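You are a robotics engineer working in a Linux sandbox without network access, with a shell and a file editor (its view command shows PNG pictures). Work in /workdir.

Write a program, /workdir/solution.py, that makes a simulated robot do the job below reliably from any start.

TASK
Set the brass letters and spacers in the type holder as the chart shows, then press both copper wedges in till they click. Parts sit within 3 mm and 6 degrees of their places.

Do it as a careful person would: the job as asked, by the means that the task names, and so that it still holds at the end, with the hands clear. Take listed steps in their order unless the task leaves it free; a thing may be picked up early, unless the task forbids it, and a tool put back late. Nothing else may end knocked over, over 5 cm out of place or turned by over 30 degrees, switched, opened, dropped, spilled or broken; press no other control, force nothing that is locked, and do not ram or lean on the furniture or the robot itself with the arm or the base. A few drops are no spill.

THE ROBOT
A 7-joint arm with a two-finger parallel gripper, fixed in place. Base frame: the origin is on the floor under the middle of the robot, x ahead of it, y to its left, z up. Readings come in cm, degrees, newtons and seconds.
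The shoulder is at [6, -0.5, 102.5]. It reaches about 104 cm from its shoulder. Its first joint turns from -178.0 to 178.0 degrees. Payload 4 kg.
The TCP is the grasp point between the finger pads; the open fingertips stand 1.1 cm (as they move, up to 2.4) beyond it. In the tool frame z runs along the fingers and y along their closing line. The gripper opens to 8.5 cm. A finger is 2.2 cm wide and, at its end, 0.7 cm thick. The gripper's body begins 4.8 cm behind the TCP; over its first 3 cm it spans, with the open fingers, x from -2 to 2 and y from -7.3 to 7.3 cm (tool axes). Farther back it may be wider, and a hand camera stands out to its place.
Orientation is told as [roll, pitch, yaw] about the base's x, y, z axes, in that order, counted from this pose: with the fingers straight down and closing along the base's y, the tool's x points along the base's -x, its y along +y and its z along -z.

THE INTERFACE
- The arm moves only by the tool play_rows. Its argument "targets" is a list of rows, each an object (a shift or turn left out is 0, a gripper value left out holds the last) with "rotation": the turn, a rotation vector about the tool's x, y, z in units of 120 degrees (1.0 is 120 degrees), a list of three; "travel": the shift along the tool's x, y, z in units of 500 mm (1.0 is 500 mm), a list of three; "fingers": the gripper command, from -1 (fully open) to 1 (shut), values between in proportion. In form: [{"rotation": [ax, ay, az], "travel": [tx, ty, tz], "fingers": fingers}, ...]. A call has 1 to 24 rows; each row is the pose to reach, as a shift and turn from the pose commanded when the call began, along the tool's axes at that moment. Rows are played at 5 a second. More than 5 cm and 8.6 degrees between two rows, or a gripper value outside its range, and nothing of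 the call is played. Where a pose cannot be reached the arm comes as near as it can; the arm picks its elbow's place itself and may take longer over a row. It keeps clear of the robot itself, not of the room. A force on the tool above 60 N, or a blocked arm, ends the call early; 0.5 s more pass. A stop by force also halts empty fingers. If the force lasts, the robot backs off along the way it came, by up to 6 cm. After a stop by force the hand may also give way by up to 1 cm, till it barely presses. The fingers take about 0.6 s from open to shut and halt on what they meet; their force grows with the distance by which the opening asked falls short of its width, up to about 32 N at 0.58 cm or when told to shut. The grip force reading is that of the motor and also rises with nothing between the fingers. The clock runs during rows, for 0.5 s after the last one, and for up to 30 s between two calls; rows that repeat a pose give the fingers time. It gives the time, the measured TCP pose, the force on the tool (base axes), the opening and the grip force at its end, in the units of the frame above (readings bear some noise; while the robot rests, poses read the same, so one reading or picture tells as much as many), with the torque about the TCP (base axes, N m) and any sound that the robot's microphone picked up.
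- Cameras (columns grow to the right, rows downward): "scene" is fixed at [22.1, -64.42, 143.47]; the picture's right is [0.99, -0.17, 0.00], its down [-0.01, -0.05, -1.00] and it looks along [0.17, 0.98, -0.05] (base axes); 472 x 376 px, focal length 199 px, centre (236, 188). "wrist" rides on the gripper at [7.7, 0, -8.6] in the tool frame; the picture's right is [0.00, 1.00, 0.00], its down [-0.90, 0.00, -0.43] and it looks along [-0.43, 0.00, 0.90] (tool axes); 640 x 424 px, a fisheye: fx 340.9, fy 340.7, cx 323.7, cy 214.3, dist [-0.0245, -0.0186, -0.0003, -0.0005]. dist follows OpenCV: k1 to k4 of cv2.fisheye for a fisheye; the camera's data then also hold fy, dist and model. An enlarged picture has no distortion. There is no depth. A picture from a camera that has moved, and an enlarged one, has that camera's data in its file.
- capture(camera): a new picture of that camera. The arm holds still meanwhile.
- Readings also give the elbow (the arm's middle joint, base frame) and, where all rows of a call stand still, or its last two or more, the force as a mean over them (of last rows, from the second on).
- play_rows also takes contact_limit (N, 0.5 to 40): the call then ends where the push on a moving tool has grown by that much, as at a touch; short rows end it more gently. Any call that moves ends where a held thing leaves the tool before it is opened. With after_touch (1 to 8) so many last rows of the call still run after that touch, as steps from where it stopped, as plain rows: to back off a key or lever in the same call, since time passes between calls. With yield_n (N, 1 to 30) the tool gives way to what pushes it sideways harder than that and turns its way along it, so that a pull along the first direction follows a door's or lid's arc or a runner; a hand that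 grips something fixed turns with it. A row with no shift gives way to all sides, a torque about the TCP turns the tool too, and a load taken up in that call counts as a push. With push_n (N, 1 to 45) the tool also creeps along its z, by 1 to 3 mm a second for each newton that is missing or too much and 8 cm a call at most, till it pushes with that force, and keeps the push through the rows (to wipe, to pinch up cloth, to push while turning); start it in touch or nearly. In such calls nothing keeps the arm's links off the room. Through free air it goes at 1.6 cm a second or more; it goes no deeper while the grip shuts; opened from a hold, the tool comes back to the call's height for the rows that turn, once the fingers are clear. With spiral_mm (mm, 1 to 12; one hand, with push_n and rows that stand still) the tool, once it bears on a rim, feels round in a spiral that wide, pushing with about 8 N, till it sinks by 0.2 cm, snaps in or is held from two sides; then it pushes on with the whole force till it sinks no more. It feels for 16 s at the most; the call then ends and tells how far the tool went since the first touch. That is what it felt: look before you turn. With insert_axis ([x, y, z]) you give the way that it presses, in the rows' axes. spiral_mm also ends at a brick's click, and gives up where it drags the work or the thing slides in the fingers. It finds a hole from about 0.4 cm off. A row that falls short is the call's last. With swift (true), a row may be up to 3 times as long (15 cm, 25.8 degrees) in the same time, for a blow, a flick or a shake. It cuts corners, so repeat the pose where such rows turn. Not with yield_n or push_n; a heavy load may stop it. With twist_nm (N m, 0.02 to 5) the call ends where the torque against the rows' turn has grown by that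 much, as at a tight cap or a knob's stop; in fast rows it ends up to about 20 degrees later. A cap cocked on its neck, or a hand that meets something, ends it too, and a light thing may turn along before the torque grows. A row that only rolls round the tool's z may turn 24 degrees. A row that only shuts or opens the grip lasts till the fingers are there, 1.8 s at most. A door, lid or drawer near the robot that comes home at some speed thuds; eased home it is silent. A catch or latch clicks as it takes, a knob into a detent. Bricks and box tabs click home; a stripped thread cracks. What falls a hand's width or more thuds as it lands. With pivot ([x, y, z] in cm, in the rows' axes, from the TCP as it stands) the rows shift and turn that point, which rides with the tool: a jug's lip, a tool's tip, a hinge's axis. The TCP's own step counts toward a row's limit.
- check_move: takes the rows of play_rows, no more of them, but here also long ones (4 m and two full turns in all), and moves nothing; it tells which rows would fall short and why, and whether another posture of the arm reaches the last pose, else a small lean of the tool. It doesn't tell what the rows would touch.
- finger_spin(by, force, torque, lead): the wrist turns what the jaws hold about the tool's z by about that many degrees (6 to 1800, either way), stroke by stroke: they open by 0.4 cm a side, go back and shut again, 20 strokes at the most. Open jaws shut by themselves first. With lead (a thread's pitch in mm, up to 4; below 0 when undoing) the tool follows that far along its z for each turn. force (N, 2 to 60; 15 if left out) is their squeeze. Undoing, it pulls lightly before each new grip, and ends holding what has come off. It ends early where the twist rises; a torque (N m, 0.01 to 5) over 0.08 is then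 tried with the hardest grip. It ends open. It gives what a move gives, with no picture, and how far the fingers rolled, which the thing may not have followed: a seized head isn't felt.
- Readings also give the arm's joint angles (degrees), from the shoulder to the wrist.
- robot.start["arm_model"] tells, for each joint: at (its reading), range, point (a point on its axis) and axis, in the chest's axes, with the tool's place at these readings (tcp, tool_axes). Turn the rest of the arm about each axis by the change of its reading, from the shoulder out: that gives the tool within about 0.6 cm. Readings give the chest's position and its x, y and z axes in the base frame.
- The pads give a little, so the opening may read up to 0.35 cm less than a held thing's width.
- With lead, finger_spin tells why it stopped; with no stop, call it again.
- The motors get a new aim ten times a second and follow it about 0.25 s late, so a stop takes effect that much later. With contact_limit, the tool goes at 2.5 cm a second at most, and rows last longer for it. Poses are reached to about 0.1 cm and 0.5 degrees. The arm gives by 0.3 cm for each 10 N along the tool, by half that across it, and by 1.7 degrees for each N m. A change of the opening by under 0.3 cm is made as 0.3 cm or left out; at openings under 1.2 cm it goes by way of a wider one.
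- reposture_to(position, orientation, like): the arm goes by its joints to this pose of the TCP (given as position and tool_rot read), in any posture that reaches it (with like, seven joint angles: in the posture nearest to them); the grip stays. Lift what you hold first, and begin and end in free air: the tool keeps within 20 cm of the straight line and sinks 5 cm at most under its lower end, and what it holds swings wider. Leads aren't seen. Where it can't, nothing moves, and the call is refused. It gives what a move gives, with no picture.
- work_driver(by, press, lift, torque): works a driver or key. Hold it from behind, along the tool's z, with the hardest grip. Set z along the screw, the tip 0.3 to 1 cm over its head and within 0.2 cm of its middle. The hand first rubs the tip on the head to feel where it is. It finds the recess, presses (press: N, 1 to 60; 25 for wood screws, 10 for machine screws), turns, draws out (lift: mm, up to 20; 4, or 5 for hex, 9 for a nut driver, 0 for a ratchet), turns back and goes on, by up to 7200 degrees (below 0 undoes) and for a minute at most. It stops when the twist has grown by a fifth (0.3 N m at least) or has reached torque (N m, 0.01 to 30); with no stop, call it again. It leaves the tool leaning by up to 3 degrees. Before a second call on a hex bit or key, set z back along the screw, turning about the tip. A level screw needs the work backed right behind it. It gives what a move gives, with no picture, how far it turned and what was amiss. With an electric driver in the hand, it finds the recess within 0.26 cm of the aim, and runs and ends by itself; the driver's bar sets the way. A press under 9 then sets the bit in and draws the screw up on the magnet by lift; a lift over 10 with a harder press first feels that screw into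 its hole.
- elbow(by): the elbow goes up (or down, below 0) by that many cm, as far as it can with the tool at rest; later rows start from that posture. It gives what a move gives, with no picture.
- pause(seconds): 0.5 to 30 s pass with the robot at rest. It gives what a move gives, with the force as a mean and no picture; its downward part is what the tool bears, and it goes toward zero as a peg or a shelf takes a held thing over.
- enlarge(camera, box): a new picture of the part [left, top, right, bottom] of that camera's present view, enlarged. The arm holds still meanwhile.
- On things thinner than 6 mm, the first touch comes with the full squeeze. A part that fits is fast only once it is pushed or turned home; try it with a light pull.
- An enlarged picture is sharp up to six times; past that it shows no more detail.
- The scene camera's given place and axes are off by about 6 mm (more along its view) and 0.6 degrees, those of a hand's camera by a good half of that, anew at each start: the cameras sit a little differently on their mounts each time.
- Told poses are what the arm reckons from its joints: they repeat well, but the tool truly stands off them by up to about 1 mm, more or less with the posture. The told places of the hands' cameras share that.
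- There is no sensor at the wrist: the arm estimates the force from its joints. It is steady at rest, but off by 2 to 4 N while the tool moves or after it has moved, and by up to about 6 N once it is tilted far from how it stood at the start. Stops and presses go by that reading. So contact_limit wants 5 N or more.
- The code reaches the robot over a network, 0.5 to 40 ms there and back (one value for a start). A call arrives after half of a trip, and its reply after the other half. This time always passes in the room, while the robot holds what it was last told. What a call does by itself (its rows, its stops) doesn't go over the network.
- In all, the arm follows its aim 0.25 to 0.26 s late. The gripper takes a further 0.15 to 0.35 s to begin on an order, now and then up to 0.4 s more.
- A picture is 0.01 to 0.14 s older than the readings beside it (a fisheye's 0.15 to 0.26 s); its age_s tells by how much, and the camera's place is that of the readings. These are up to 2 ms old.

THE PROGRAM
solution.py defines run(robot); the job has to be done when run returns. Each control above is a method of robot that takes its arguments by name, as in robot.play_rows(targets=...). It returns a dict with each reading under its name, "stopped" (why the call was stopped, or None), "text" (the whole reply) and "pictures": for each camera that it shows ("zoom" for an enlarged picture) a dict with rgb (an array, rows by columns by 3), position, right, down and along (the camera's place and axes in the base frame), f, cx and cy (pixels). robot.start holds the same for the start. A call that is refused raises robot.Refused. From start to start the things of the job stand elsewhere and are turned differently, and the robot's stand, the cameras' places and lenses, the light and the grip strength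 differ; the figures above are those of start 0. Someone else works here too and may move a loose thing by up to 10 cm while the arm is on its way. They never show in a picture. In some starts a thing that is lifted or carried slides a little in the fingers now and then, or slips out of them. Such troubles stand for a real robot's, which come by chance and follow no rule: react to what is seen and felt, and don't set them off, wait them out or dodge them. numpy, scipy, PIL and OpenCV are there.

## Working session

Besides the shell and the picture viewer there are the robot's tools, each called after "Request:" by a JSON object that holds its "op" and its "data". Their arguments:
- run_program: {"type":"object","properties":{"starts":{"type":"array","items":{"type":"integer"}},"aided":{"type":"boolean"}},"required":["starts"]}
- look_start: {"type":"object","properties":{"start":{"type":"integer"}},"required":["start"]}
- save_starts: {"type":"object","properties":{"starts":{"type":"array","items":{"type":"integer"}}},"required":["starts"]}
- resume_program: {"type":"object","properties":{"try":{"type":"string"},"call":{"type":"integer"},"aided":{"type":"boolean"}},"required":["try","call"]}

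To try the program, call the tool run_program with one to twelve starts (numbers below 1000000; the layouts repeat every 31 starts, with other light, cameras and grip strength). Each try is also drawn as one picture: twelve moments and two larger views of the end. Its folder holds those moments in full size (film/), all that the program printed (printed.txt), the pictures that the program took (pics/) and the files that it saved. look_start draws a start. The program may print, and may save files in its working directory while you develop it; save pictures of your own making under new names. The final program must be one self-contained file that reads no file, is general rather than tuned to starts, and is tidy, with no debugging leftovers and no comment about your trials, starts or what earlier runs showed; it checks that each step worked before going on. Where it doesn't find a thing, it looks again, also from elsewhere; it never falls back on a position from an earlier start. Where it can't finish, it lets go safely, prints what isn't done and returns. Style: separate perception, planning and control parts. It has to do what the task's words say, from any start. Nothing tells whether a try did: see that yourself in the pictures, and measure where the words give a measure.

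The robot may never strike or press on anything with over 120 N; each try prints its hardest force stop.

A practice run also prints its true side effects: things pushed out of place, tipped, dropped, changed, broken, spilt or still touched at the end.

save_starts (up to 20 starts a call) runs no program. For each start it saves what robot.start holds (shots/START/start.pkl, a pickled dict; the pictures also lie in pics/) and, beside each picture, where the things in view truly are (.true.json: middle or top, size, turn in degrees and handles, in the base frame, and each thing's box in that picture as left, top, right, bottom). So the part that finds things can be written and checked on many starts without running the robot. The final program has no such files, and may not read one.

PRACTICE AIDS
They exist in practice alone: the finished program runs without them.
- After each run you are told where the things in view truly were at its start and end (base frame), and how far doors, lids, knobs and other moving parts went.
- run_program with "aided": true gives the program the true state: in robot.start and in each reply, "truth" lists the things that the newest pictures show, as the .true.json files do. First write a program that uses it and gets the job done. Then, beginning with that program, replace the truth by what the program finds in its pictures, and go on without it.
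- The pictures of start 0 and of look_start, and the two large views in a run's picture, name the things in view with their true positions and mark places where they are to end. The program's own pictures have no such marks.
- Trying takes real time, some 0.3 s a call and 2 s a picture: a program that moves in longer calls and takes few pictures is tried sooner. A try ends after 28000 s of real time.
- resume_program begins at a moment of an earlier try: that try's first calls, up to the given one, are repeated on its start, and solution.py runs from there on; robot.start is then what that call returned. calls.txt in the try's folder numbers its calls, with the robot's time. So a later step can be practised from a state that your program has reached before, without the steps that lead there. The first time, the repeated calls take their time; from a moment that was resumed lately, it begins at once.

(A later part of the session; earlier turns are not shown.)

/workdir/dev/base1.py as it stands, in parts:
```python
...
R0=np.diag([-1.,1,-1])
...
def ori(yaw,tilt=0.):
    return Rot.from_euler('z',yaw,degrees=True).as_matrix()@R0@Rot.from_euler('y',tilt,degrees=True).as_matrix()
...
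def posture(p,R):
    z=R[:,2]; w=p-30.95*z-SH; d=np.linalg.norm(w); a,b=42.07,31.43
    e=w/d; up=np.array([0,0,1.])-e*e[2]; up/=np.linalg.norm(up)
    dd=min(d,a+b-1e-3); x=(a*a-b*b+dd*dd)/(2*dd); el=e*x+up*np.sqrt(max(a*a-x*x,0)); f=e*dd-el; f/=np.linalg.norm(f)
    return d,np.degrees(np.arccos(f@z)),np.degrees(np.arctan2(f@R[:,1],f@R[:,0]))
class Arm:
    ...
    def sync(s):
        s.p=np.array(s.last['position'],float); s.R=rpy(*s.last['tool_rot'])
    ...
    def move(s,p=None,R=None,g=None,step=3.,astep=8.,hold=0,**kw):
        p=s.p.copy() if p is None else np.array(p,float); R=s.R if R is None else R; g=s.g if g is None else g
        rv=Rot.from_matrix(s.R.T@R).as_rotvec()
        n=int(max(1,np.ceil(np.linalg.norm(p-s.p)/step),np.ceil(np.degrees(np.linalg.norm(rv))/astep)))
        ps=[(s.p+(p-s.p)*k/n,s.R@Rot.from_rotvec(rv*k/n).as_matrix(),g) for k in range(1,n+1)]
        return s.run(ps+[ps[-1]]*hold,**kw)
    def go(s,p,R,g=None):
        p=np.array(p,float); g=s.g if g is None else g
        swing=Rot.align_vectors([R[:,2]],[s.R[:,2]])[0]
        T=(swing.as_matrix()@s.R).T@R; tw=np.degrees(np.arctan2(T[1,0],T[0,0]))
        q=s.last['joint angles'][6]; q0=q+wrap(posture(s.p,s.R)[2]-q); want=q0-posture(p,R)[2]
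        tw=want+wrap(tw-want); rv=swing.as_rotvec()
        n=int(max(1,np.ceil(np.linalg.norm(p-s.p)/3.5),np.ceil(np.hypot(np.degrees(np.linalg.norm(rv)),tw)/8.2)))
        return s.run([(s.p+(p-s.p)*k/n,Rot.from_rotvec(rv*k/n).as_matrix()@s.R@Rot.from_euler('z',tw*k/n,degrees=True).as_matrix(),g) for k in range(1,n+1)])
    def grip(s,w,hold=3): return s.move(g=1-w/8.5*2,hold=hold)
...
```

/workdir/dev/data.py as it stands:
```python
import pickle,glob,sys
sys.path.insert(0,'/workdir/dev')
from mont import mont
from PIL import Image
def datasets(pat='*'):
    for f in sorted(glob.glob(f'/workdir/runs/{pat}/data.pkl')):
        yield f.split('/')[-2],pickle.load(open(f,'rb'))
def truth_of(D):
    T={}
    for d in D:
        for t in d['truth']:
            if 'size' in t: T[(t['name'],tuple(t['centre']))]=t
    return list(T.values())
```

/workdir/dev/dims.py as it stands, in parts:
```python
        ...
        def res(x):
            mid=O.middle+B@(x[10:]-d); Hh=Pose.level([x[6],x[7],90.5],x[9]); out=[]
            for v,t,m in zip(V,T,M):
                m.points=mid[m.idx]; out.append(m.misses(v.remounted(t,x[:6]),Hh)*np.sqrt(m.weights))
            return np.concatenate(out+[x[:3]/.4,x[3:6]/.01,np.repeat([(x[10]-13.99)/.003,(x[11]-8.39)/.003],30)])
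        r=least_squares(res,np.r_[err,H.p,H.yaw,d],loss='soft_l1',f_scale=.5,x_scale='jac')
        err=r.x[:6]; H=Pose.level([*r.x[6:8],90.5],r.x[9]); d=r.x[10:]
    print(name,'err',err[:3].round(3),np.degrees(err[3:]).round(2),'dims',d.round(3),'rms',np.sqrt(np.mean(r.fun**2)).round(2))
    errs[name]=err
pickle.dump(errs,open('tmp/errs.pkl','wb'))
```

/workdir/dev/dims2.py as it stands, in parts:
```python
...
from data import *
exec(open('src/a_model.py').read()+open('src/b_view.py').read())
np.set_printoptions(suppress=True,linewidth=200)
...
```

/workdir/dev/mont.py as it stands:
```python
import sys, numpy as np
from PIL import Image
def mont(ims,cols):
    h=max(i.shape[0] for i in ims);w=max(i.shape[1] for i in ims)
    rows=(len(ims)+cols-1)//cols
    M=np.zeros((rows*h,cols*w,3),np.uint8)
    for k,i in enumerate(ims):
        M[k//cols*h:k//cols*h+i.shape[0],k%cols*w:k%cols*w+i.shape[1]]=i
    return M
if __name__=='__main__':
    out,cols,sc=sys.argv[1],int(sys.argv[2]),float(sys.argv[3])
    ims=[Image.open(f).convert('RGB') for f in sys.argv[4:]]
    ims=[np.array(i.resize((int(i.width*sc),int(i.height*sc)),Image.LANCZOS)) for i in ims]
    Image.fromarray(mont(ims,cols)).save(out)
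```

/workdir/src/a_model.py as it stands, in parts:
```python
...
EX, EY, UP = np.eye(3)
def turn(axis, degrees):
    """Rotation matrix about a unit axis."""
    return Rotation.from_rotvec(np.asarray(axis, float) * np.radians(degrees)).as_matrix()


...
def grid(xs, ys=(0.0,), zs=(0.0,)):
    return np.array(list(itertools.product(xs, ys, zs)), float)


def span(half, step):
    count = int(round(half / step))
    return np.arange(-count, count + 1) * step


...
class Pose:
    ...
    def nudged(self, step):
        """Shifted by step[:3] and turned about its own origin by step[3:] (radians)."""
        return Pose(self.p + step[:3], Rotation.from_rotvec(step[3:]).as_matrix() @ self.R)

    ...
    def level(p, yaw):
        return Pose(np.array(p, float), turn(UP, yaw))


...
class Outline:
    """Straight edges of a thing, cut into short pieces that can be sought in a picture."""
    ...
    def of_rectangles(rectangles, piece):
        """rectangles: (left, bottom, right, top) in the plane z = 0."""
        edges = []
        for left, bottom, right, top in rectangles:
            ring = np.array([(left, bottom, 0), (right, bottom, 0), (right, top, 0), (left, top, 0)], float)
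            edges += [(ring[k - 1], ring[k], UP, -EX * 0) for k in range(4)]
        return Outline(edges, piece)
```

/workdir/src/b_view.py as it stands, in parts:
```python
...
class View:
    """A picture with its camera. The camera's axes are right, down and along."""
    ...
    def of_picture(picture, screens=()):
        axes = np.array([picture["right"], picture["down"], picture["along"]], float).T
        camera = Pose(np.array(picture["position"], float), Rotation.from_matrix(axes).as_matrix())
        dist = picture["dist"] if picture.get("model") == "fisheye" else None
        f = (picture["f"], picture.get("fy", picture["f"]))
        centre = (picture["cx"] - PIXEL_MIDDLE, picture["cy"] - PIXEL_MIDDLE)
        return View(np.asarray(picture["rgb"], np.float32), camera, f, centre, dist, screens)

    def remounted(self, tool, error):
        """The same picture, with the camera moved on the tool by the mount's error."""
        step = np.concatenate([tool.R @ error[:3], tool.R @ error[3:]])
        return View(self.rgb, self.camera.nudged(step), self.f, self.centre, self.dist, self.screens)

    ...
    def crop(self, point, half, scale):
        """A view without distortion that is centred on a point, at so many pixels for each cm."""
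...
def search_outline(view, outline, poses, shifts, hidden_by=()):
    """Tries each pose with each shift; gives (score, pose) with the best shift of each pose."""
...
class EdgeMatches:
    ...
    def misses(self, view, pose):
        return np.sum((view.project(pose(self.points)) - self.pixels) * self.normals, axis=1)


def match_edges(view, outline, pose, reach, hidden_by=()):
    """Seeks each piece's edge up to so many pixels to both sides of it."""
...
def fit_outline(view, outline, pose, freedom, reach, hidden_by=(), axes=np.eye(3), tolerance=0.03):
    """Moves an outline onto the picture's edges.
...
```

View /workdir/tmp/m.png

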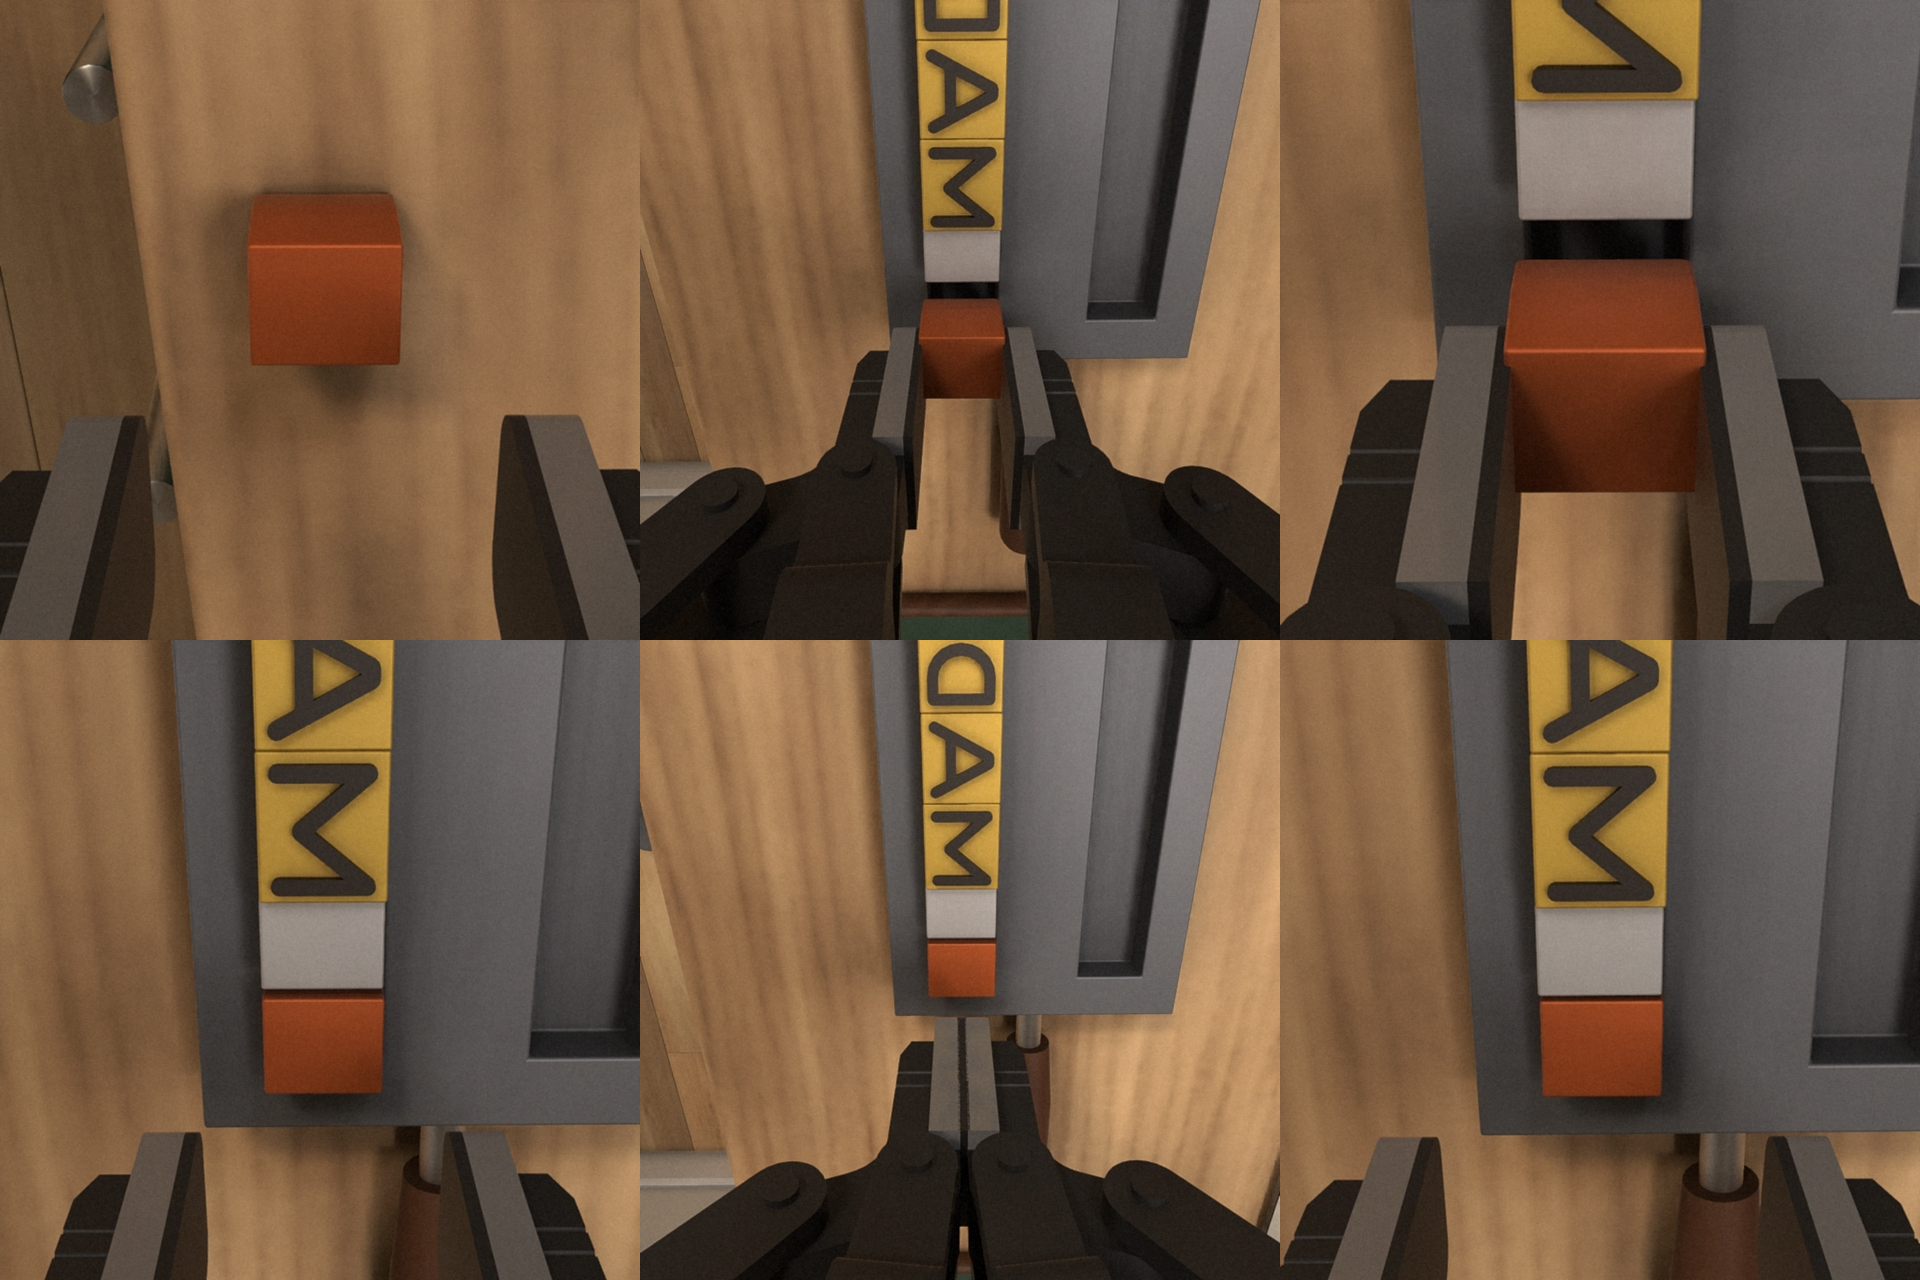

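```bash
cd /workdir && cat > dev/exp_touch.py <<'E'
def run(robot):
    a=Arm(robot)
    def polar(az,r,z): return np.array([6+r*np.cos(np.radians(az)),r*np.sin(np.radians(az)),z])
    R=ori(-130,45)
    r=robot.reposture_to(position=polar(50,42,116).tolist(),orientation=Rot.from_matrix(R@R0).as_euler('xyz',degrees=True).tolist(),like=[50,10,0,90,0,50,0])
    a.last=r; a.sync(); print(r['joint angles'])
    h=[t for t in robot.capture(camera='wrist')['truth'] if t['name']=='type holder'][0]
    hy=h['yaw']; hx=np.array([np.cos(np.radians(hy)),np.sin(np.radians(hy)),0]); hc=np.array(h['centre'])-4.25*hx; hc[2]=90.5
    a.go(hc+[0,0,8],ori(hy+90 if hy>-60 else hy-90) if 0 else ori(hy-90))
    out=[]
    for w in (0,1.8,3.0,5.0):
        a.grip(w); a.move(p=hc+[0,0,3.2]); a.move(p=a.p-[0,0,2],step=.1,contact_limit=6); r=a.move(hold=3,push_n=8); a.sync(); out.append((r['width'],round(r['position'][2]-90.5,2))); a.move(p=hc+[0,0,5])
    print(out)
    a.grip(3); a.move(p=hc+[0,0,14])
    def show(t): print(t,a.last['joint angles'],np.round(posture(a.p,a.R)))
    for az,r_,rel,tilt in [(50,48,-90,57),(50,48,-90,-33),(50,48,180,0),(50,48,90,57),(50,48,90,-33),(50,48,180,0),(100,76,180,35),(50,48,90,35),(50,48,180,0),(5,70,150,35),(50,48,-90,35),(50,48,180,0)]:
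        a.go(polar(az,r_,104),ori(az+rel,tilt)); show((az,r_,rel,tilt))
    r=robot.elbow(by=30); print(r['text']); a.last=r; a.sync()
    print(robot.check_move(targets=[dict(travel=[0,0,-.1]),dict(travel=[-1.5,0,-.1])]))
    print(robot.check_move(targets=[dict(travel=[0,0,-.1])]))
E
cat dev/base1.py dev/exp_touch.py > solution.py
```

```text
(no output)
```

Request:
{"op": "run_program", "data": {"starts": [37,33,41], "aided": true}}

```text
start 37: the program ran to its end; ended at 83 s after 40 calls; force stops 0; side effects: none; picture: runs/015_start37/film.png
truly, at the start (base frame, cm): type holder middle [37.3, 34.1, 89.5], turned -45.0 degrees; spacer middle [21.9, 36.9, 89.5], turned -44.0 degrees; letter d block middle [7.1, 50.3, 89.7], turned 120.0 degrees; letter n block middle [51.3, 27.5, 89.7], turned 148.0 degrees; letter a block middle [27.9, 64.5, 89.7], turned -96.0 degrees; letter h block middle [53.2, 10.7, 90.2], turned -152.0 degrees; spacer middle [57.8, 8.0, 90.0], turned -66.0 degrees; letter e block middle [33.9, 54.1, 89.7], turned 38.0 degrees; letter d block middle [32.1, 29.1, 89.7], turned 137.0 degrees; letter a block middle [34.5, 25.9, 89.7], turned 86.0 degrees; letter m block middle [34.6, 59.7, 89.7], turned -46.0 degrees; spacer middle [29.0, 30.9, 89.5], turned 96.0 degrees; copper wedge middle [25.8, 42.2, 89.3], turned -156.0 degrees; copper wedge middle [58.5, 1.5, 89.3], turned 6.0 degrees; type tray middle [56.0, 16.4, 88.9], turned -45.0 degrees; letter l block middle [55.4, 23.7, 90.2], turned -49.0 degrees
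truly, at the end (base frame, cm): type holder middle [37.3, 34.1, 89.5], turned -45.0 degrees; spacer middle [21.9, 36.9, 89.5], turned -44.0 degrees; letter d block middle [7.1, 50.3, 89.7], turned 120.0 degrees; letter n block middle [51.3, 27.5, 89.7], turned 148.0 degrees; letter a block middle [27.9, 64.5, 89.7], turned -96.0 degrees; letter h block middle [53.2, 10.7, 90.2], turned -152.0 degrees; spacer middle [57.8, 8.0, 90.0], turned -66.0 degrees; spacer middle [58.2, 21.2, 90.0], turned -76.0 degrees; letter e block middle [33.9, 54.1, 89.7], turned 38.0 degrees; letter d block middle [32.1, 29.1, 89.7], turned 137.0 degrees; letter a block middle [34.5, 25.9, 89.7], turned 86.0 degrees; letter m block middle [34.6, 59.7, 89.7], turned -46.0 degrees; spacer middle [29.0, 30.9, 89.5], turned 96.0 degrees; copper wedge middle [25.8, 42.2, 89.3], turned -156.0 degrees; copper wedge middle [58.5, 1.5, 89.3], turned 6.0 degrees; setting chart middle [56.1, 39.2, 94.1], turned -45.0 degrees
truly, parts that move: top drawer slides from 0 (shut) to 475 (open) mm: 0 at the start, 0 to 0 on the way, 0 at the end
re': [58.5, 1.5, 89.3], 'size': [1.6, 1.8, 2.0], 'yaw': 6.0, 'tilt': 90, 'foot_top_z': [88.5, 90.1]}, {'name': 'setting chart', 'centre': [56.1, 39.2, 94.1], 'size': [40.0, 13.2, 11.2], 'yaw': -45.0, 'tilt': 0, 'foot_top_z': [88.5, 99.7]}], 'pictures': {}}
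{'stopped': None, 'text': 'every row is in reach', 'every row is in reach': '', 'truth': [{'name': 'type holder', 'centre': [37.3, 34.1, 89.5], 'size': [22.6, 8.4, 2.0], 'yaw': -45.0, 'tilt': 0, 'foot_top_z': [88.5, 90.5]}, {'name': 'spacer', 'centre': [21.9, 36.9, 89.5], 'size': [1.4, 1.8, 2.0], 'yaw': -44.0, 'tilt': 0, 'foot_top_z': [88.5, 90.5]}, {'name': 'letter d block', 'centre': [7.1, 50.3, 89.7], 'size': [1.5, 1.8, 2.3], 'yaw': 120.0, 'tilt': 0, 'foot_top_z': [88.5, 90.8]}, {'name': 'letter n block', 'centre': [51.3, 27.5, 89.7], 'size': [1.8, 1.8, 2.3], 'yaw': 148.0, 'tilt': 0, 'foot_top_z': [88.5, 90.8]}, {'name': 'letter a block', 'centre': [27.9, 64.5, 89.7], 'size': [2.0, 1.8, 2.3], 'yaw': -96.0, 'tilt': 0, 'foot_top_z': [88.5, 90.8]}, {'name': 'letter h block', 'centre': [53.2, 10.7, 90.2], 'size': [1.6, 1.8, 2.3], 'yaw': -152.0, 'tilt': 0, 'foot_top_z': [89.0, 91.3]}, {'name': 'spacer', 'centre': [57.8, 8.0, 90.0], 'size': [1.4, 1.8, 2.0], 'yaw': -66.0, 'tilt': 0, 'foot_top_z': [89.0, 91.0]}, {'name': 'spacer', 'centre': [58.2, 21.2, 90.0], 'size': [1.4, 1.8, 2.0], 'yaw': -76.0, 'tilt': 0, 'foot_top_z': [89.0, 91.0]}, {'name': 'letter e block', 'centre': [33.9, 54.1, 89.7], 'size': [1.4, 1.8, 2.3], 'yaw': 38.0, 'tilt': 0, 'foot_top_z': [88.5, 90.8]}, {'name': 'letter d block', 'centre': [32.1, 29.1, 89.7], 'size': [1.5, 1.8, 2.3], 'yaw': 137.0, 'tilt': 0, 'foot_top_z': [88.5, 90.8]}, {'name': 'letter a block', 'centre': [34.5, 25.9, 89.7], 'size': [2.0, 1.8, 2.3], 'yaw': 86.0, 'tilt': 0, 'foot_top_z': [88.5, 90.8]}, {'name': 'letter m block', 'centre': [34.6, 59.7, 89.7], 'size': [2.1, 1.8, 2.3], 'yaw': -46.0, 'tilt': 0, 'foot_top_z': [88.5, 90.8]}, {'name': 'spacer', 'centre': [29.0, 30.9, 89.5], 'size': [1.4, 1.8, 2.0], 'yaw': 96.0, 'tilt': 0, 'foot_top_z':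 [88.5, 90.5]}, {'name': 'copper wedge', 'centre': [25.8, 42.2, 89.3], 'size': [1.6, 1.8, 2.0], 'yaw': -156.0, 'tilt': 90, 'foot_top_z': [88.5, 90.1]}, {'name': 'copper wedge', 'centre': [58.5, 1.5, 89.3], 'size': [1.6, 1.8, 2.0], 'yaw': 6.0, 'tilt': 90, 'foot_top_z': [88.5, 90.1]}, {'name': 'setting chart', 'centre': [56.1, 39.2, 94.1], 'size': [40.0, 13.2, 11.2], 'yaw': -45.0, 'tilt': 0, 'foot_top_z': [88.5, 99.7]}], 'pictures': {}}

start 33: the program ran to its end; ended at 85 s after 40 calls; force stops 0; side effects: none; picture: runs/015_start33/film.png
truly, at the start (base frame, cm): type holder middle [47.9, 37.6, 89.5], turned -45.0 degrees; spacer middle [31.7, 49.9, 90.0], turned 166.0 degrees; letter d block middle [46.0, 56.4, 89.7], turned -62.0 degrees; letter n block middle [59.2, 23.1, 90.2], turned 115.0 degrees; letter a block middle [23.5, 73.4, 89.7], turned 104.0 degrees; letter h block middle [51.8, 24.2, 89.7], turned 54.0 degrees; spacer middle [58.7, 28.3, 89.5], turned 42.0 degrees; spacer middle [68.7, 18.1, 90.0], turned -143.0 degrees; letter e block middle [16.5, 63.7, 89.7], turned -169.0 degrees; letter d block middle [84.1, 21.3, 89.7], turned -162.0 degrees; letter a block middle [27.4, 52.3, 90.2], turned 112.0 degrees; letter m block middle [32.7, 44.1, 89.7], turned 130.0 degrees; spacer middle [53.3, 42.7, 89.5], turned -56.0 degrees; copper wedge middle [38.2, 34.7, 89.3], turned -107.0 degrees; copper wedge middle [54.0, 17.4, 89.3], turned 46.0 degrees; letter o block middle [33.6, 53.3, 90.2], turned 133.0 degrees
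truly, at the end (base frame, cm): type holder middle [47.9, 37.6, 89.5], turned -45.0 degrees; spacer middle [31.7, 49.9, 90.0], turned 166.0 degrees; letter d block middle [46.0, 56.4, 89.7], turned -62.0 degrees; letter n block middle [59.2, 23.1, 90.2], turned 115.0 degrees; letter a block middle [23.5, 73.4, 89.7], turned 104.0 degrees; letter h block middle [51.8, 24.2, 89.7], turned 54.0 degrees; spacer middle [58.7, 28.3, 89.5], turned 42.0 degrees; spacer middle [68.7, 18.1, 90.0], turned -143.0 degrees; letter e block middle [16.5, 63.7, 89.7], turned -169.0 degrees; letter d block middle [84.1, 21.3, 89.7], turned -162.0 degrees; letter a block middle [27.4, 52.3, 90.2], turned 112.0 degrees; letter m block middle [32.7, 44.1, 89.7], turned 130.0 degrees; spacer middle [53.3, 42.7, 89.5], turned -56.0 degrees; copper wedge middle [38.2, 34.7, 89.3], turned -107.0 degrees; copper wedge middle [54.0, 17.4, 89.3], turned 46.0 degrees; letter o block middle [33.6, 53.3, 90.2], turned 133.0 degrees
truly, parts that move: top drawer slides from 0 (shut) to 475 (open) mm: 0 at the start, 0 to 0 on the way, 0 at the end
[54.0, 17.4, 89.3], 'size': [1.6, 1.8, 2.0], 'yaw': 46.0, 'tilt': 90, 'foot_top_z': [88.5, 90.1]}, {'name': 'letter o block', 'centre': [33.6, 53.3, 90.2], 'size': [1.7, 1.8, 2.3], 'yaw': 133.0, 'tilt': 0, 'foot_top_z': [89.0, 91.3]}], 'pictures': {}}
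{'stopped': None, 'text': 'every row is in reach', 'every row is in reach': '', 'truth': [{'name': 'type holder', 'centre': [47.9, 37.6, 89.5], 'size': [22.6, 8.4, 2.0], 'yaw': -45.0, 'tilt': 0, 'foot_top_z': [88.5, 90.5]}, {'name': 'spacer', 'centre': [31.7, 49.9, 90.0], 'size': [1.4, 1.8, 2.0], 'yaw': 166.0, 'tilt': 0, 'foot_top_z': [89.0, 91.0]}, {'name': 'letter d block', 'centre': [46.0, 56.4, 89.7], 'size': [1.5, 1.8, 2.3], 'yaw': -62.0, 'tilt': 0, 'foot_top_z': [88.5, 90.8]}, {'name': 'letter n block', 'centre': [59.2, 23.1, 90.2], 'size': [1.8, 1.8, 2.3], 'yaw': 115.0, 'tilt': 0, 'foot_top_z': [89.0, 91.3]}, {'name': 'letter a block', 'centre': [23.5, 73.4, 89.7], 'size': [2.0, 1.8, 2.3], 'yaw': 104.0, 'tilt': 0, 'foot_top_z': [88.5, 90.8]}, {'name': 'letter h block', 'centre': [51.8, 24.2, 89.7], 'size': [1.6, 1.8, 2.3], 'yaw': 54.0, 'tilt': 0, 'foot_top_z': [88.5, 90.8]}, {'name': 'spacer', 'centre': [58.7, 28.3, 89.5], 'size': [1.4, 1.8, 2.0], 'yaw': 42.0, 'tilt': 0, 'foot_top_z': [88.5, 90.5]}, {'name': 'spacer', 'centre': [68.7, 18.1, 90.0], 'size': [1.4, 1.8, 2.0], 'yaw': -143.0, 'tilt': 0, 'foot_top_z': [89.0, 91.0]}, {'name': 'letter e block', 'centre': [16.5, 63.7, 89.7], 'size': [1.4, 1.8, 2.3], 'yaw': -169.0, 'tilt': 0, 'foot_top_z': [88.5, 90.8]}, {'name': 'letter d block', 'centre': [84.1, 21.3, 89.7], 'size': [1.5, 1.8, 2.3], 'yaw': -162.0, 'tilt': 0, 'foot_top_z': [88.5, 90.8]}, {'name': 'letter a block', 'centre': [27.4, 52.3, 90.2], 'size': [2.0, 1.8, 2.3], 'yaw': 112.0, 'tilt': 0, 'foot_top_z': [89.0, 91.3]}, {'name': 'letter m block', 'centre': [32.7, 44.1, 89.7], 'size': [2.1, 1.8, 2.3], 'yaw': 130.0, 'tilt': 0, 'foot_top_z': [88.5, 90.8]}, {'name': 'spacer', 'centre': [53.3, 42.7, 89.5], 'size': [1.4, 1.8, 2.0], 'yaw': -56.0, 'tilt': 0, 'foot_top_z':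 [88.5, 90.5]}, {'name': 'copper wedge', 'centre': [38.2, 34.7, 89.3], 'size': [1.6, 1.8, 2.0], 'yaw': -107.0, 'tilt': 90, 'foot_top_z': [88.5, 90.1]}, {'name': 'copper wedge', 'centre': [54.0, 17.4, 89.3], 'size': [1.6, 1.8, 2.0], 'yaw': 46.0, 'tilt': 90, 'foot_top_z': [88.5, 90.1]}, {'name': 'letter o block', 'centre': [33.6, 53.3, 90.2], 'size': [1.7, 1.8, 2.3], 'yaw': 133.0, 'tilt': 0, 'foot_top_z': [89.0, 91.3]}], 'pictures': {}}

start 41: the program ran to its end; ended at 81 s after 40 calls; force stops 0; side effects: none; picture: runs/015_start41/film.png
truly, at the start (base frame, cm): type holder middle [36.3, 44.6, 89.5], turned -44.0 degrees; spacer middle [13.4, 64.2, 90.0], turned 172.0 degrees; letter n block middle [47.2, 26.9, 90.2], turned 137.0 degrees; letter a block middle [-2.4, 67.6, 89.7], turned 157.0 degrees; letter h block middle [50.9, 12.7, 89.7], turned 139.0 degrees; spacer middle [34.4, 34.0, 89.5], turned 129.0 degrees; spacer middle [58.3, 21.2, 90.0], turned 73.0 degrees; letter e block middle [4.1, 78.4, 89.7], turned -4.0 degrees; letter d block middle [19.8, 47.4, 89.7], turned -15.0 degrees; letter a block middle [20.8, 80.5, 89.7], turned 63.0 degrees; letter m block middle [34.4, 65.8, 89.7], turned 173.0 degrees; spacer middle [70.5, 27.7, 89.5], turned 45.0 degrees; copper wedge middle [24.5, 54.4, 89.3], turned -173.0 degrees; copper wedge middle [67.7, 31.2, 89.3], turned -73.0 degrees; letter o block middle [19.4, 60.3, 90.2], turned 133.0 degrees; type tray middle [15.3, 64.1, 88.9], turned -45.0 degrees
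truly, at the end (base frame, cm): type holder middle [36.3, 44.6, 89.5], turned -44.0 degrees; spacer middle [13.4, 64.2, 90.0], turned 172.0 degrees; letter d block middle [28.3, 58.5, 89.7], turned -136.0 degrees; letter n block middle [47.2, 26.9, 90.2], turned 137.0 degrees; letter a block middle [-2.4, 67.6, 89.7], turned 157.0 degrees; letter h block middle [50.9, 12.7, 89.7], turned 139.0 degrees; spacer middle [34.4, 34.0, 89.5], turned 129.0 degrees; spacer middle [58.3, 21.2, 90.0], turned 73.0 degrees; letter e block middle [4.1, 78.4, 89.7], turned -4.0 degrees; letter d block middle [19.8, 47.4, 89.7], turned -15.0 degrees; letter a block middle [20.8, 80.5, 89.7], turned 63.0 degrees; letter m block middle [34.4, 65.8, 89.7], turned 173.0 degrees; spacer middle [70.5, 27.7, 89.5], turned 45.0 degrees; copper wedge middle [24.5, 54.4, 89.3], turned -173.0 degrees; copper wedge middle [67.7, 31.2, 89.3], turned -73.0 degrees; letter l block middle [51.8, 34.3, 90.2], turned -49.0 degrees
': [67.7, 31.2, 89.3], 'size': [1.6, 1.8, 2.0], 'yaw': -73.0, 'tilt': 90, 'foot_top_z': [88.5, 90.1]}, {'name': 'letter l block', 'centre': [51.8, 34.3, 90.2], 'size': [1.2, 1.8, 2.3], 'yaw': -49.0, 'tilt': 0, 'foot_top_z': [89.0, 91.3]}], 'pictures': {}}
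{'stopped': None, 'text': 'every row is in reach', 'every row is in reach': '', 'truth': [{'name': 'type holder', 'centre': [36.3, 44.6, 89.5], 'size': [22.6, 8.4, 2.0], 'yaw': -44.0, 'tilt': 0, 'foot_top_z': [88.5, 90.5]}, {'name': 'spacer', 'centre': [13.4, 64.2, 90.0], 'size': [1.4, 1.8, 2.0], 'yaw': 172.0, 'tilt': 0, 'foot_top_z': [89.0, 91.0]}, {'name': 'letter d block', 'centre': [28.3, 58.5, 89.7], 'size': [1.5, 1.8, 2.3], 'yaw': -136.0, 'tilt': 0, 'foot_top_z': [88.5, 90.8]}, {'name': 'letter n block', 'centre': [47.2, 26.9, 90.2], 'size': [1.8, 1.8, 2.3], 'yaw': 137.0, 'tilt': 0, 'foot_top_z': [89.0, 91.3]}, {'name': 'letter a block', 'centre': [-2.4, 67.6, 89.7], 'size': [2.0, 1.8, 2.3], 'yaw': 157.0, 'tilt': 0, 'foot_top_z': [88.5, 90.8]}, {'name': 'letter h block', 'centre': [50.9, 12.7, 89.7], 'size': [1.6, 1.8, 2.3], 'yaw': 139.0, 'tilt': 0, 'foot_top_z': [88.5, 90.8]}, {'name': 'spacer', 'centre': [34.4, 34.0, 89.5], 'size': [1.4, 1.8, 2.0], 'yaw': 129.0, 'tilt': 0, 'foot_top_z': [88.5, 90.5]}, {'name': 'spacer', 'centre': [58.3, 21.2, 90.0], 'size': [1.4, 1.8, 2.0], 'yaw': 73.0, 'tilt': 0, 'foot_top_z': [89.0, 91.0]}, {'name': 'letter e block', 'centre': [4.1, 78.4, 89.7], 'size': [1.4, 1.8, 2.3], 'yaw': -4.0, 'tilt': 0, 'foot_top_z': [88.5, 90.8]}, {'name': 'letter d block', 'centre': [19.8, 47.4, 89.7], 'size': [1.5, 1.8, 2.3], 'yaw': -15.0, 'tilt': 0, 'foot_top_z': [88.5, 90.8]}, {'name': 'letter a block', 'centre': [20.8, 80.5, 89.7], 'size': [2.0, 1.8, 2.3], 'yaw': 63.0, 'tilt': 0, 'foot_top_z': [88.5, 90.8]}, {'name': 'letter m block', 'centre': [34.4, 65.8, 89.7], 'size': [2.1, 1.8, 2.3], 'yaw': 173.0, 'tilt': 0, 'foot_top_z': [88.5, 90.8]}, {'name': 'spacer', 'centre': [70.5, 27.7, 89.5], 'size': [1.4, 1.8, 2.0], 'yaw': 45.0, 'tilt': 0, 'foot_top_z':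 [88.5, 90.5]}, {'name': 'copper wedge', 'centre': [24.5, 54.4, 89.3], 'size': [1.6, 1.8, 2.0], 'yaw': -173.0, 'tilt': 90, 'foot_top_z': [88.5, 90.1]}, {'name': 'copper wedge', 'centre': [67.7, 31.2, 89.3], 'size': [1.6, 1.8, 2.0], 'yaw': -73.0, 'tilt': 90, 'foot_top_z': [88.5, 90.1]}, {'name': 'letter l block', 'centre': [51.8, 34.3, 90.2], 'size': [1.2, 1.8, 2.3], 'yaw': -49.0, 'tilt': 0, 'foot_top_z': [89.0, 91.3]}], 'pictures': {}}
```

```bash
cd /workdir && grep -v "stopped in row" runs/015_start37/printed.txt | cut -c1-700; for s in 33 41; do grep -v "stopped in row" runs/015_start$s/printed.txt | head -14| cut -c1-200; done
```

```text
[48.4, -15.0, -1.0, 114.5, -0.8, 35.5, 0.8]
[(0.0, 2.65), (1.8, 2.69), (2.99, 2.62), (4.99, 2.34)]
(50, 48, -90, 57) [2.2, 44.9, -36.6, 77.1, -29.3, 84.4, 113.8] [ 58.  96. 128.]
(50, 48, -90, -33) [60.1, 31.0, -15.2, 77.1, 37.6, 89.1, 59.5] [58. 86. 65.]
(50, 48, 180, 0) [46.8, 24.6, -4.7, 76.8, 1.9, 78.9, -1.2] [58. 79. -0.]
(50, 48, 90, 57) [93.5, 41.0, 27.5, 78.9, 35.3, 86.9, -118.3] [  58.   96. -128.]
(50, 48, 90, -33) [35.4, 30.0, 8.3, 77.4, -34.5, 87.8, -61.7] [ 58.  86. -65.]
(50, 48, 180, 0) [47.9, 24.4, -3.2, 77.2, 1.4, 78.5, -0.9] [58. 79. -0.]
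(100, 76, 180, 35) [92.9, 41.7, -15.3, 58.7, 15.2, 46.3, -8.6] [64. 45. -0.]
(50, 48, 90, 35) [87.6, 32.1, 29.9, 78.1, 19.0, 81.0, -104.7] [  58.   87. -116.]
(50, 48, 180, 0) [52.1, 24.1, 3.6, 77.4, -1.7, 78.6, 1.7] [58. 79.  0.]
(5, 70, 150, 35) [29.7, 38.1, 30.3, 67.8, 1.5, 48.4, -35.4] [ 62.  52. -52.]
(50, 48, -90, 35) [12.7, 33.8, -29.8, 76.6, -18.2, 81.0, 105.3] [ 58.  87. 116.]
(50, 48, 180, 0) [48.0, 24.4, -2.9, 77.1, 1.2, 78.8, -0.8] [58. 79. -0.]
time: 83.1
position: [36.89, 36.81, 103.68]
tool_rot: [0.0, -0.2, -129.9]
force: [-1.5, -2.0, 1.3]
ft_torque: [0.22, -0.27, 0.17]
width: 2.99
finger_force: 0.2
joint angles: [48.0, 24.4, -2.9, 77.0, 1.2, 78.8, -0.7]
elbow: [18.01, 12.5, 140.8]
out of reach, approached as far as the arm can: row 1
chest position: [-0.0, 0.0, 102.49]
chest axes: [[1.0, 0.0, 0.0], [0.0, 1.0, 0.0], [0.0, 0.0, 1.0]]
{'stopped': None, 'text': "would fall short: row 2 (row 2: the arm would meet the robot's body; short by 32.5 cm and 0.0 degrees; another posture of the arm reaches the last pose)", 'would fall short': "row 2 (row 2: the arm would meet the robot's body; short by 32.5 cm and 0.0 degrees; another posture of the arm reaches the last pose)", 'truth': [{'name': 'type holder', 'centre': [37.3, 34.1, 89.5], 'size': [22.6, 8.4, 2.0], 'yaw': -45.0, 'tilt': 0, 'foot_top_z': [88.5, 90.5]}, {'name': 'spacer', 'centre': [21.9, 36.9, 89.5], 'size': [1.4, 1.8, 2.0], 'yaw': -44.0, 'tilt': 0, 'foot_top_z': [88.5, 90.5]}, {'name': 'letter d block', 'centre': [7.1, 50.3, 89.7], 'size': [1.5, 1.8, 2.3], 'yaw': 
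{'stopped': None, 'text': 'every row is in reach', 'every row is in reach': '', 'truth': [{'name': 'type holder', 'centre': [37.3, 34.1, 89.5], 'size': [22.6, 8.4, 2.0], 'yaw': -45.0, 'tilt': 0, 'foot_top_z': [88.5, 90.5]}, {'name': 'spacer', 'centre': [21.9, 36.9, 89.5], 'size': [1.4, 1.8, 2.0], 'yaw': -44.0, 'tilt': 0, 'foot_top_z': [88.5, 90.5]}, {'name': 'letter d block', 'centre': [7.1, 50.3, 89.7], 'size': [1.5, 1.8, 2.3], 'yaw': 120.0, 'tilt': 0, 'foot_top_z': [88.5, 90.8]}, {'name': 'letter n block', 'centre': [51.3, 27.5, 89.7], 'size': [1.8, 1.8, 2.3], 'yaw': 148.0, 'tilt': 0, 'foot_top_z': [88.5, 90.8]}, {'name': 'letter a block', 'centre': [27.9, 64.5, 89.7], 'size': [2.0, 1.8, 2
[48.3, -14.9, -0.9, 114.3, -1.2, 35.8, 1.3]
[(0.0, 2.4), (1.8, 2.43), (3.0, 2.37), (5.04, 2.1)]
(50, 48, -90, 57) [1.4, 45.5, -38.3, 77.1, -28.2, 84.0, 113.1] [ 58.  96. 128.]
(50, 48, -90, -33) [59.0, 31.0, -16.9, 77.2, 37.9, 89.2, 59.4] [58. 86. 65.]
(50, 48, 180, 0) [46.0, 24.7, -6.1, 76.8, 2.6, 79.0, -1.9] [58. 79. -0.]
(50, 48, 90, 57) [92.5, 40.8, 25.6, 78.8, 36.1, 87.4, -119.1] [  58.   96. -128.]
(50, 48, 90, -33) [34.8, 29.9, 7.0, 77.5, -33.8, 87.4, -62.1] [ 58.  86. -65.]
(50, 48, 180, 0) [45.9, 24.7, -6.2, 76.9, 2.6, 78.9, -1.8] [58. 79. -0.]
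(100, 76, 180, 35) [92.6, 41.6, -16.2, 59.0, 16.0, 46.1, -9.1] [64. 45. -0.]
(50, 48, 90, 35) [87.1, 32.0, 29.0, 78.3, 19.5, 81.1, -105.4] [  58.   87. -116.]
(50, 48, 180, 0) [50.6, 24.2, 1.1, 77.4, -0.4, 78.6, 0.7] [58. 79. -0.]
(5, 70, 150, 35) [28.9, 37.8, 28.4, 68.1, 3.4, 48.3, -36.5] [ 62.  52. -52.]
(50, 48, -90, 35) [11.4, 34.1, -31.8, 77.0, -17.4, 80.4, 104.4] [ 58.  87. 116.]
(50, 48, 180, 0) [46.9, 24.6, -4.6, 77.0, 1.8, 78.9, -1.4] [58. 79. -0.]
[46.4, -14.9, -2.5, 114.5, -1.9, 35.4, 2.0]
[(0.0, 2.36), (1.8, 2.38), (3.0, 2.34), (4.99, 2.07)]
(50, 48, -90, 57) [-3.9, 50.0, -51.2, 76.6, -19.4, 80.9, 106.3] [ 58.  96. 128.]
(50, 48, -90, -33) [53.9, 32.3, -26.0, 76.9, 42.1, 91.6, 56.2] [58. 86. 65.]
(50, 48, 180, 0) [40.0, 25.3, -15.3, 77.0, 6.5, 78.7, -5.1] [58. 79. -0.]
(50, 48, 90, 57) [86.8, 39.6, 15.3, 78.7, 41.0, 90.4, -122.8] [  58.   96. -128.]
(50, 48, 90, -33) [28.7, 30.2, -2.7, 77.3, -29.9, 85.3, -65.0] [ 58.  86. -65.]
(50, 48, 180, 0) [39.9, 25.1, -15.4, 77.3, 6.5, 78.3, -4.9] [58. 79. -0.]
(100, 76, 180, 35) [88.9, 42.1, -23.7, 60.1, 23.3, 45.9, -13.1] [64. 45. -0.]
(50, 48, 90, 35) [81.2, 30.9, 18.9, 78.2, 24.1, 82.3, -109.3] [  58.   87. -116.]
(50, 48, 180, 0) [44.8, 24.6, -7.7, 77.3, 3.1, 78.3, -2.1] [58. 79. -0.]
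(5, 70, 150, 35) [25.4, 37.2, 21.8, 68.0, 8.7, 48.1, -40.1] [ 62.  52. -52.]
(50, 48, -90, 35) [6.9, 36.6, -40.7, 76.7, -12.2, 79.3, 100.5] [ 58.  87. 116.]
(50, 48, 180, 0) [42.5, 25.0, -11.3, 76.9, 4.6, 78.7, -3.6] [58. 79. -0.]
```

```bash
cd /workdir && sed -e 's/Hh=Pose.level(\[x\[6\],x\[7\],90.5\],x\[9\])/Hh=Pose.level(x[6:9],x[9])/' -e 's/H=Pose.level(\[\*r.x\[6:8\],90.5\],r.x\[9\])/H=Pose.level(r.x[6:9],r.x[9])/' -e "s/print(name,'err'/print(name,'z',H.p[2].round(3),'err'/" -e "s#tmp/errs.pkl#tmp/errs_free.pkl#" dev/dims.py > tmp/dims_free.py && python tmp/dims_free.py
```

```text
009_start33 z 90.549 err [-0.28  -0.273 -0.187] [-0.25 -0.24 -0.5 ] dims [13.99   8.39  11.439  1.893  4.308 11.432  0.   ] rms 0.31
009_start34 z 90.466 err [ 0.023 -0.108 -0.426] [ 0.28 -0.08 -0.55] dims [13.99   8.39  11.399  1.864  4.303 11.394 -0.005] rms 0.29
009_start36 z 90.487 err [-0.575 -0.022 -0.315] [0.02 0.38 0.18] dims [13.99   8.39  11.44   1.891  4.31  11.432 -0.002] rms 0.29
009_start38 z 90.506 err [ 0.491  0.181 -0.776] [ 0.26 -0.18 -1.09] dims [13.99   8.39  11.43   1.881  4.3   11.418 -0.003] rms 0.28
010_start31 z 90.434 err [ 0.09  -0.131 -0.294] [ 0.29  0.2  -0.97] dims [13.99   8.39  11.425  1.881  4.303 11.417  0.001] rms 0.25
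010_start32 z 90.447 err [-0.007 -0.275 -0.555] [-0.07  0.28 -0.  ] dims [13.99   8.39  11.453  1.897  4.308 11.449 -0.003] rms 0.25
010_start35 z 90.319 err [ 0.278 -0.36  -0.815] [0.19 0.03 0.05] dims [13.99   8.39  11.405  1.876  4.298 11.401 -0.001] rms 0.39
010_start37 z 90.694 err [-0.257 -0.155  0.183] [-0.28 -0.12 -0.15] dims [13.99   8.39  11.442  1.886  4.307 11.428  0.004] rms 0.49
010_start39 z 90.448 err [ 0.124 -0.148 -0.761] [ 0.07 -0.08 -0.48] dims [13.99   8.39  11.424  1.874  4.303 11.418 -0.004] rms 0.26
010_start40 z 90.566 err [-0.269 -0.01  -0.036] [-0.27 -0.41 -0.32] dims [13.99   8.39  11.411  1.868  4.302 11.403 -0.   ] rms 0.3
010_start41 z 90.452 err [-0.085 -0.465  1.029] [ 0.2   0.15 -0.44] dims [13.99   8.39  11.459  1.9    4.307 11.455 -0.001] rms 0.29
010_start42 z 90.399 err [-0.02  -0.023  0.076] [-0.2   0.06  0.44] dims [13.99   8.39  11.446  1.894  4.309 11.433 -0.003] rms 0.3
```

```bash
cd /workdir && cat > dev/dims3.py <<'E'
import sys; sys.path.insert(0,'dev')
import numpy as np; np.set_printoptions(suppress=True)
from data import *
exec(open('src/a_model.py').read()+open('src/b_view.py').read())
R0=np.diag([-1.,1,-1])
def tool(d): return Pose(np.array(d['position']),Rotation.from_euler('xyz',d['tool_rot'],degrees=True).as_matrix()@R0)
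l,w,p=11.43,1.885,4.305
O=Outline.of_rectangles([(-6.995,-4.195,6.995,4.195),(-l/2,p/2-w/2,l/2,p/2+w/2),(-l/2,-p/2-w/2,l/2,-p/2+w/2)],0.66)
for name,D in datasets():
    h=[t for t in truth_of(D) if t['name']=='type holder'][0]
    H=Pose.level(h['centre'],h['yaw']); H=Pose(H([-4.25,0,1]),H.R); H0=H
    V=[View.of_picture(d['pic']) for d in D if d['tag']=='holder']; T=[tool(d) for d in D if d['tag']=='holder']
    err=np.zeros(6)
    for it in range(3):
        M=[]; log=[]
        for v,t in zip(V,T):
            vv=v.remounted(t,err)
            s,p=search_outline(vv.crop(H.p,9,10),O,[Pose(H.p,turn(UP,a)@H.R) for a in (-1,0,1)],grid(span(1,.1),span(1,.1)))[0]
            p,q=fit_outline(vv,O,p,np.array([1,1,1,.5,.5,3]),0.2); log.append((*(p.p-H.p).round(3).tolist(),round(p.yaw-H.yaw,2),round(q,2)))
            M.append(match_edges(vv,O,p,3))
        def res(x):
            return np.concatenate([m.misses(v.remounted(t,x[:6]),H.nudged(x[6:]))*np.sqrt(m.weights) for v,t,m in zip(V,T,M)]+[x[:3]/.4,x[3:6]/.01])
        r=least_squares(res,np.r_[err,np.zeros(6)],loss='soft_l1',f_scale=.5,x_scale='jac')
        err=r.x[:6]; H=H.nudged(r.x[6:])
    print(name,'dp',(H.p-H0.p).round(2),'normal',np.degrees(H.R[:2,2]).round(2),'err',err[:3].round(3),np.degrees(err[3:]).round(2),'rms',np.sqrt(np.mean(r.fun**2)).round(2))
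    if name[-2:] in('35','37'): print(*log,sep='\n')
E
python dev/dims3.py
```

```text
009_start33 dp [0.03 0.01 0.05] normal [-0.07  0.02] err [-0.291 -0.273 -0.19 ] [-0.26 -0.22 -0.48] rms 0.33
009_start34 dp [-0.02  0.   -0.03] normal [-0.14 -0.01] err [ 0.027 -0.106 -0.446] [ 0.3  -0.07 -0.59] rms 0.34
009_start36 dp [-0.08  0.05 -0.01] normal [-0.14 -0.02] err [-0.588 -0.021 -0.319] [0.04 0.41 0.14] rms 0.3
009_start38 dp [0.07 0.07 0.  ] normal [-0.29 -0.09] err [ 0.495  0.177 -0.779] [ 0.24 -0.19 -1.07] rms 0.27
010_start31 dp [ 0.01 -0.03 -0.06] normal [-0.15 -0.05] err [ 0.083 -0.134 -0.306] [ 0.29  0.22 -1.  ] rms 0.26
010_start32 dp [-0.08  0.02 -0.05] normal [-0.02  0.03] err [-0.012 -0.276 -0.548] [-0.07  0.28 -0.  ] rms 0.28
010_start35 dp [-0.02 -0.02 -0.18] normal [-0.04  0.1 ] err [ 0.281 -0.363 -0.827] [0.18 0.03 0.05] rms 0.41
(-0.015, 0.02, -0.017, 0.44, 0.87)
(-0.003, 0.001, 0.004, -0.06, 0.85)
(-0.0, 0.001, -0.012, -0.07, 0.88)
(0.003, -0.006, -0.012, -0.09, 0.87)
(0.02, 0.001, -0.006, -0.07, 0.86)
010_start37 dp [-0.17  0.06  0.21] normal [-0.23 -0.15] err [-0.294 -0.161  0.153] [-0.29 -0.01 -0.15] rms 0.5
(0.014, -0.008, 0.078, -0.01, 0.88)
(-0.003, 0.023, 0.045, 0.02, 0.87)
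(-0.0, 0.004, -0.032, 0.0, 0.91)
(0.01, 0.019, -0.006, -0.03, 0.88)
(-0.026, -0.002, -0.022, 0.03, 0.84)
010_start39 dp [-0.03  0.08 -0.05] normal [-0.08  0.  ] err [ 0.119 -0.147 -0.774] [ 0.08 -0.06 -0.51] rms 0.28
010_start40 dp [ 0.02 -0.06  0.07] normal [-0.17  0.04] err [-0.285 -0.015 -0.063] [-0.26 -0.36 -0.38] rms 0.33
010_start41 dp [-0.12  0.01 -0.05] normal [0.05 0.12] err [-0.084 -0.467  1.045] [ 0.2   0.13 -0.46] rms 0.32
010_start42 dp [-0.01  0.01 -0.1 ] normal [-0.06  0.03] err [-0.025 -0.025  0.081] [-0.19  0.07  0.42] rms 0.32
```

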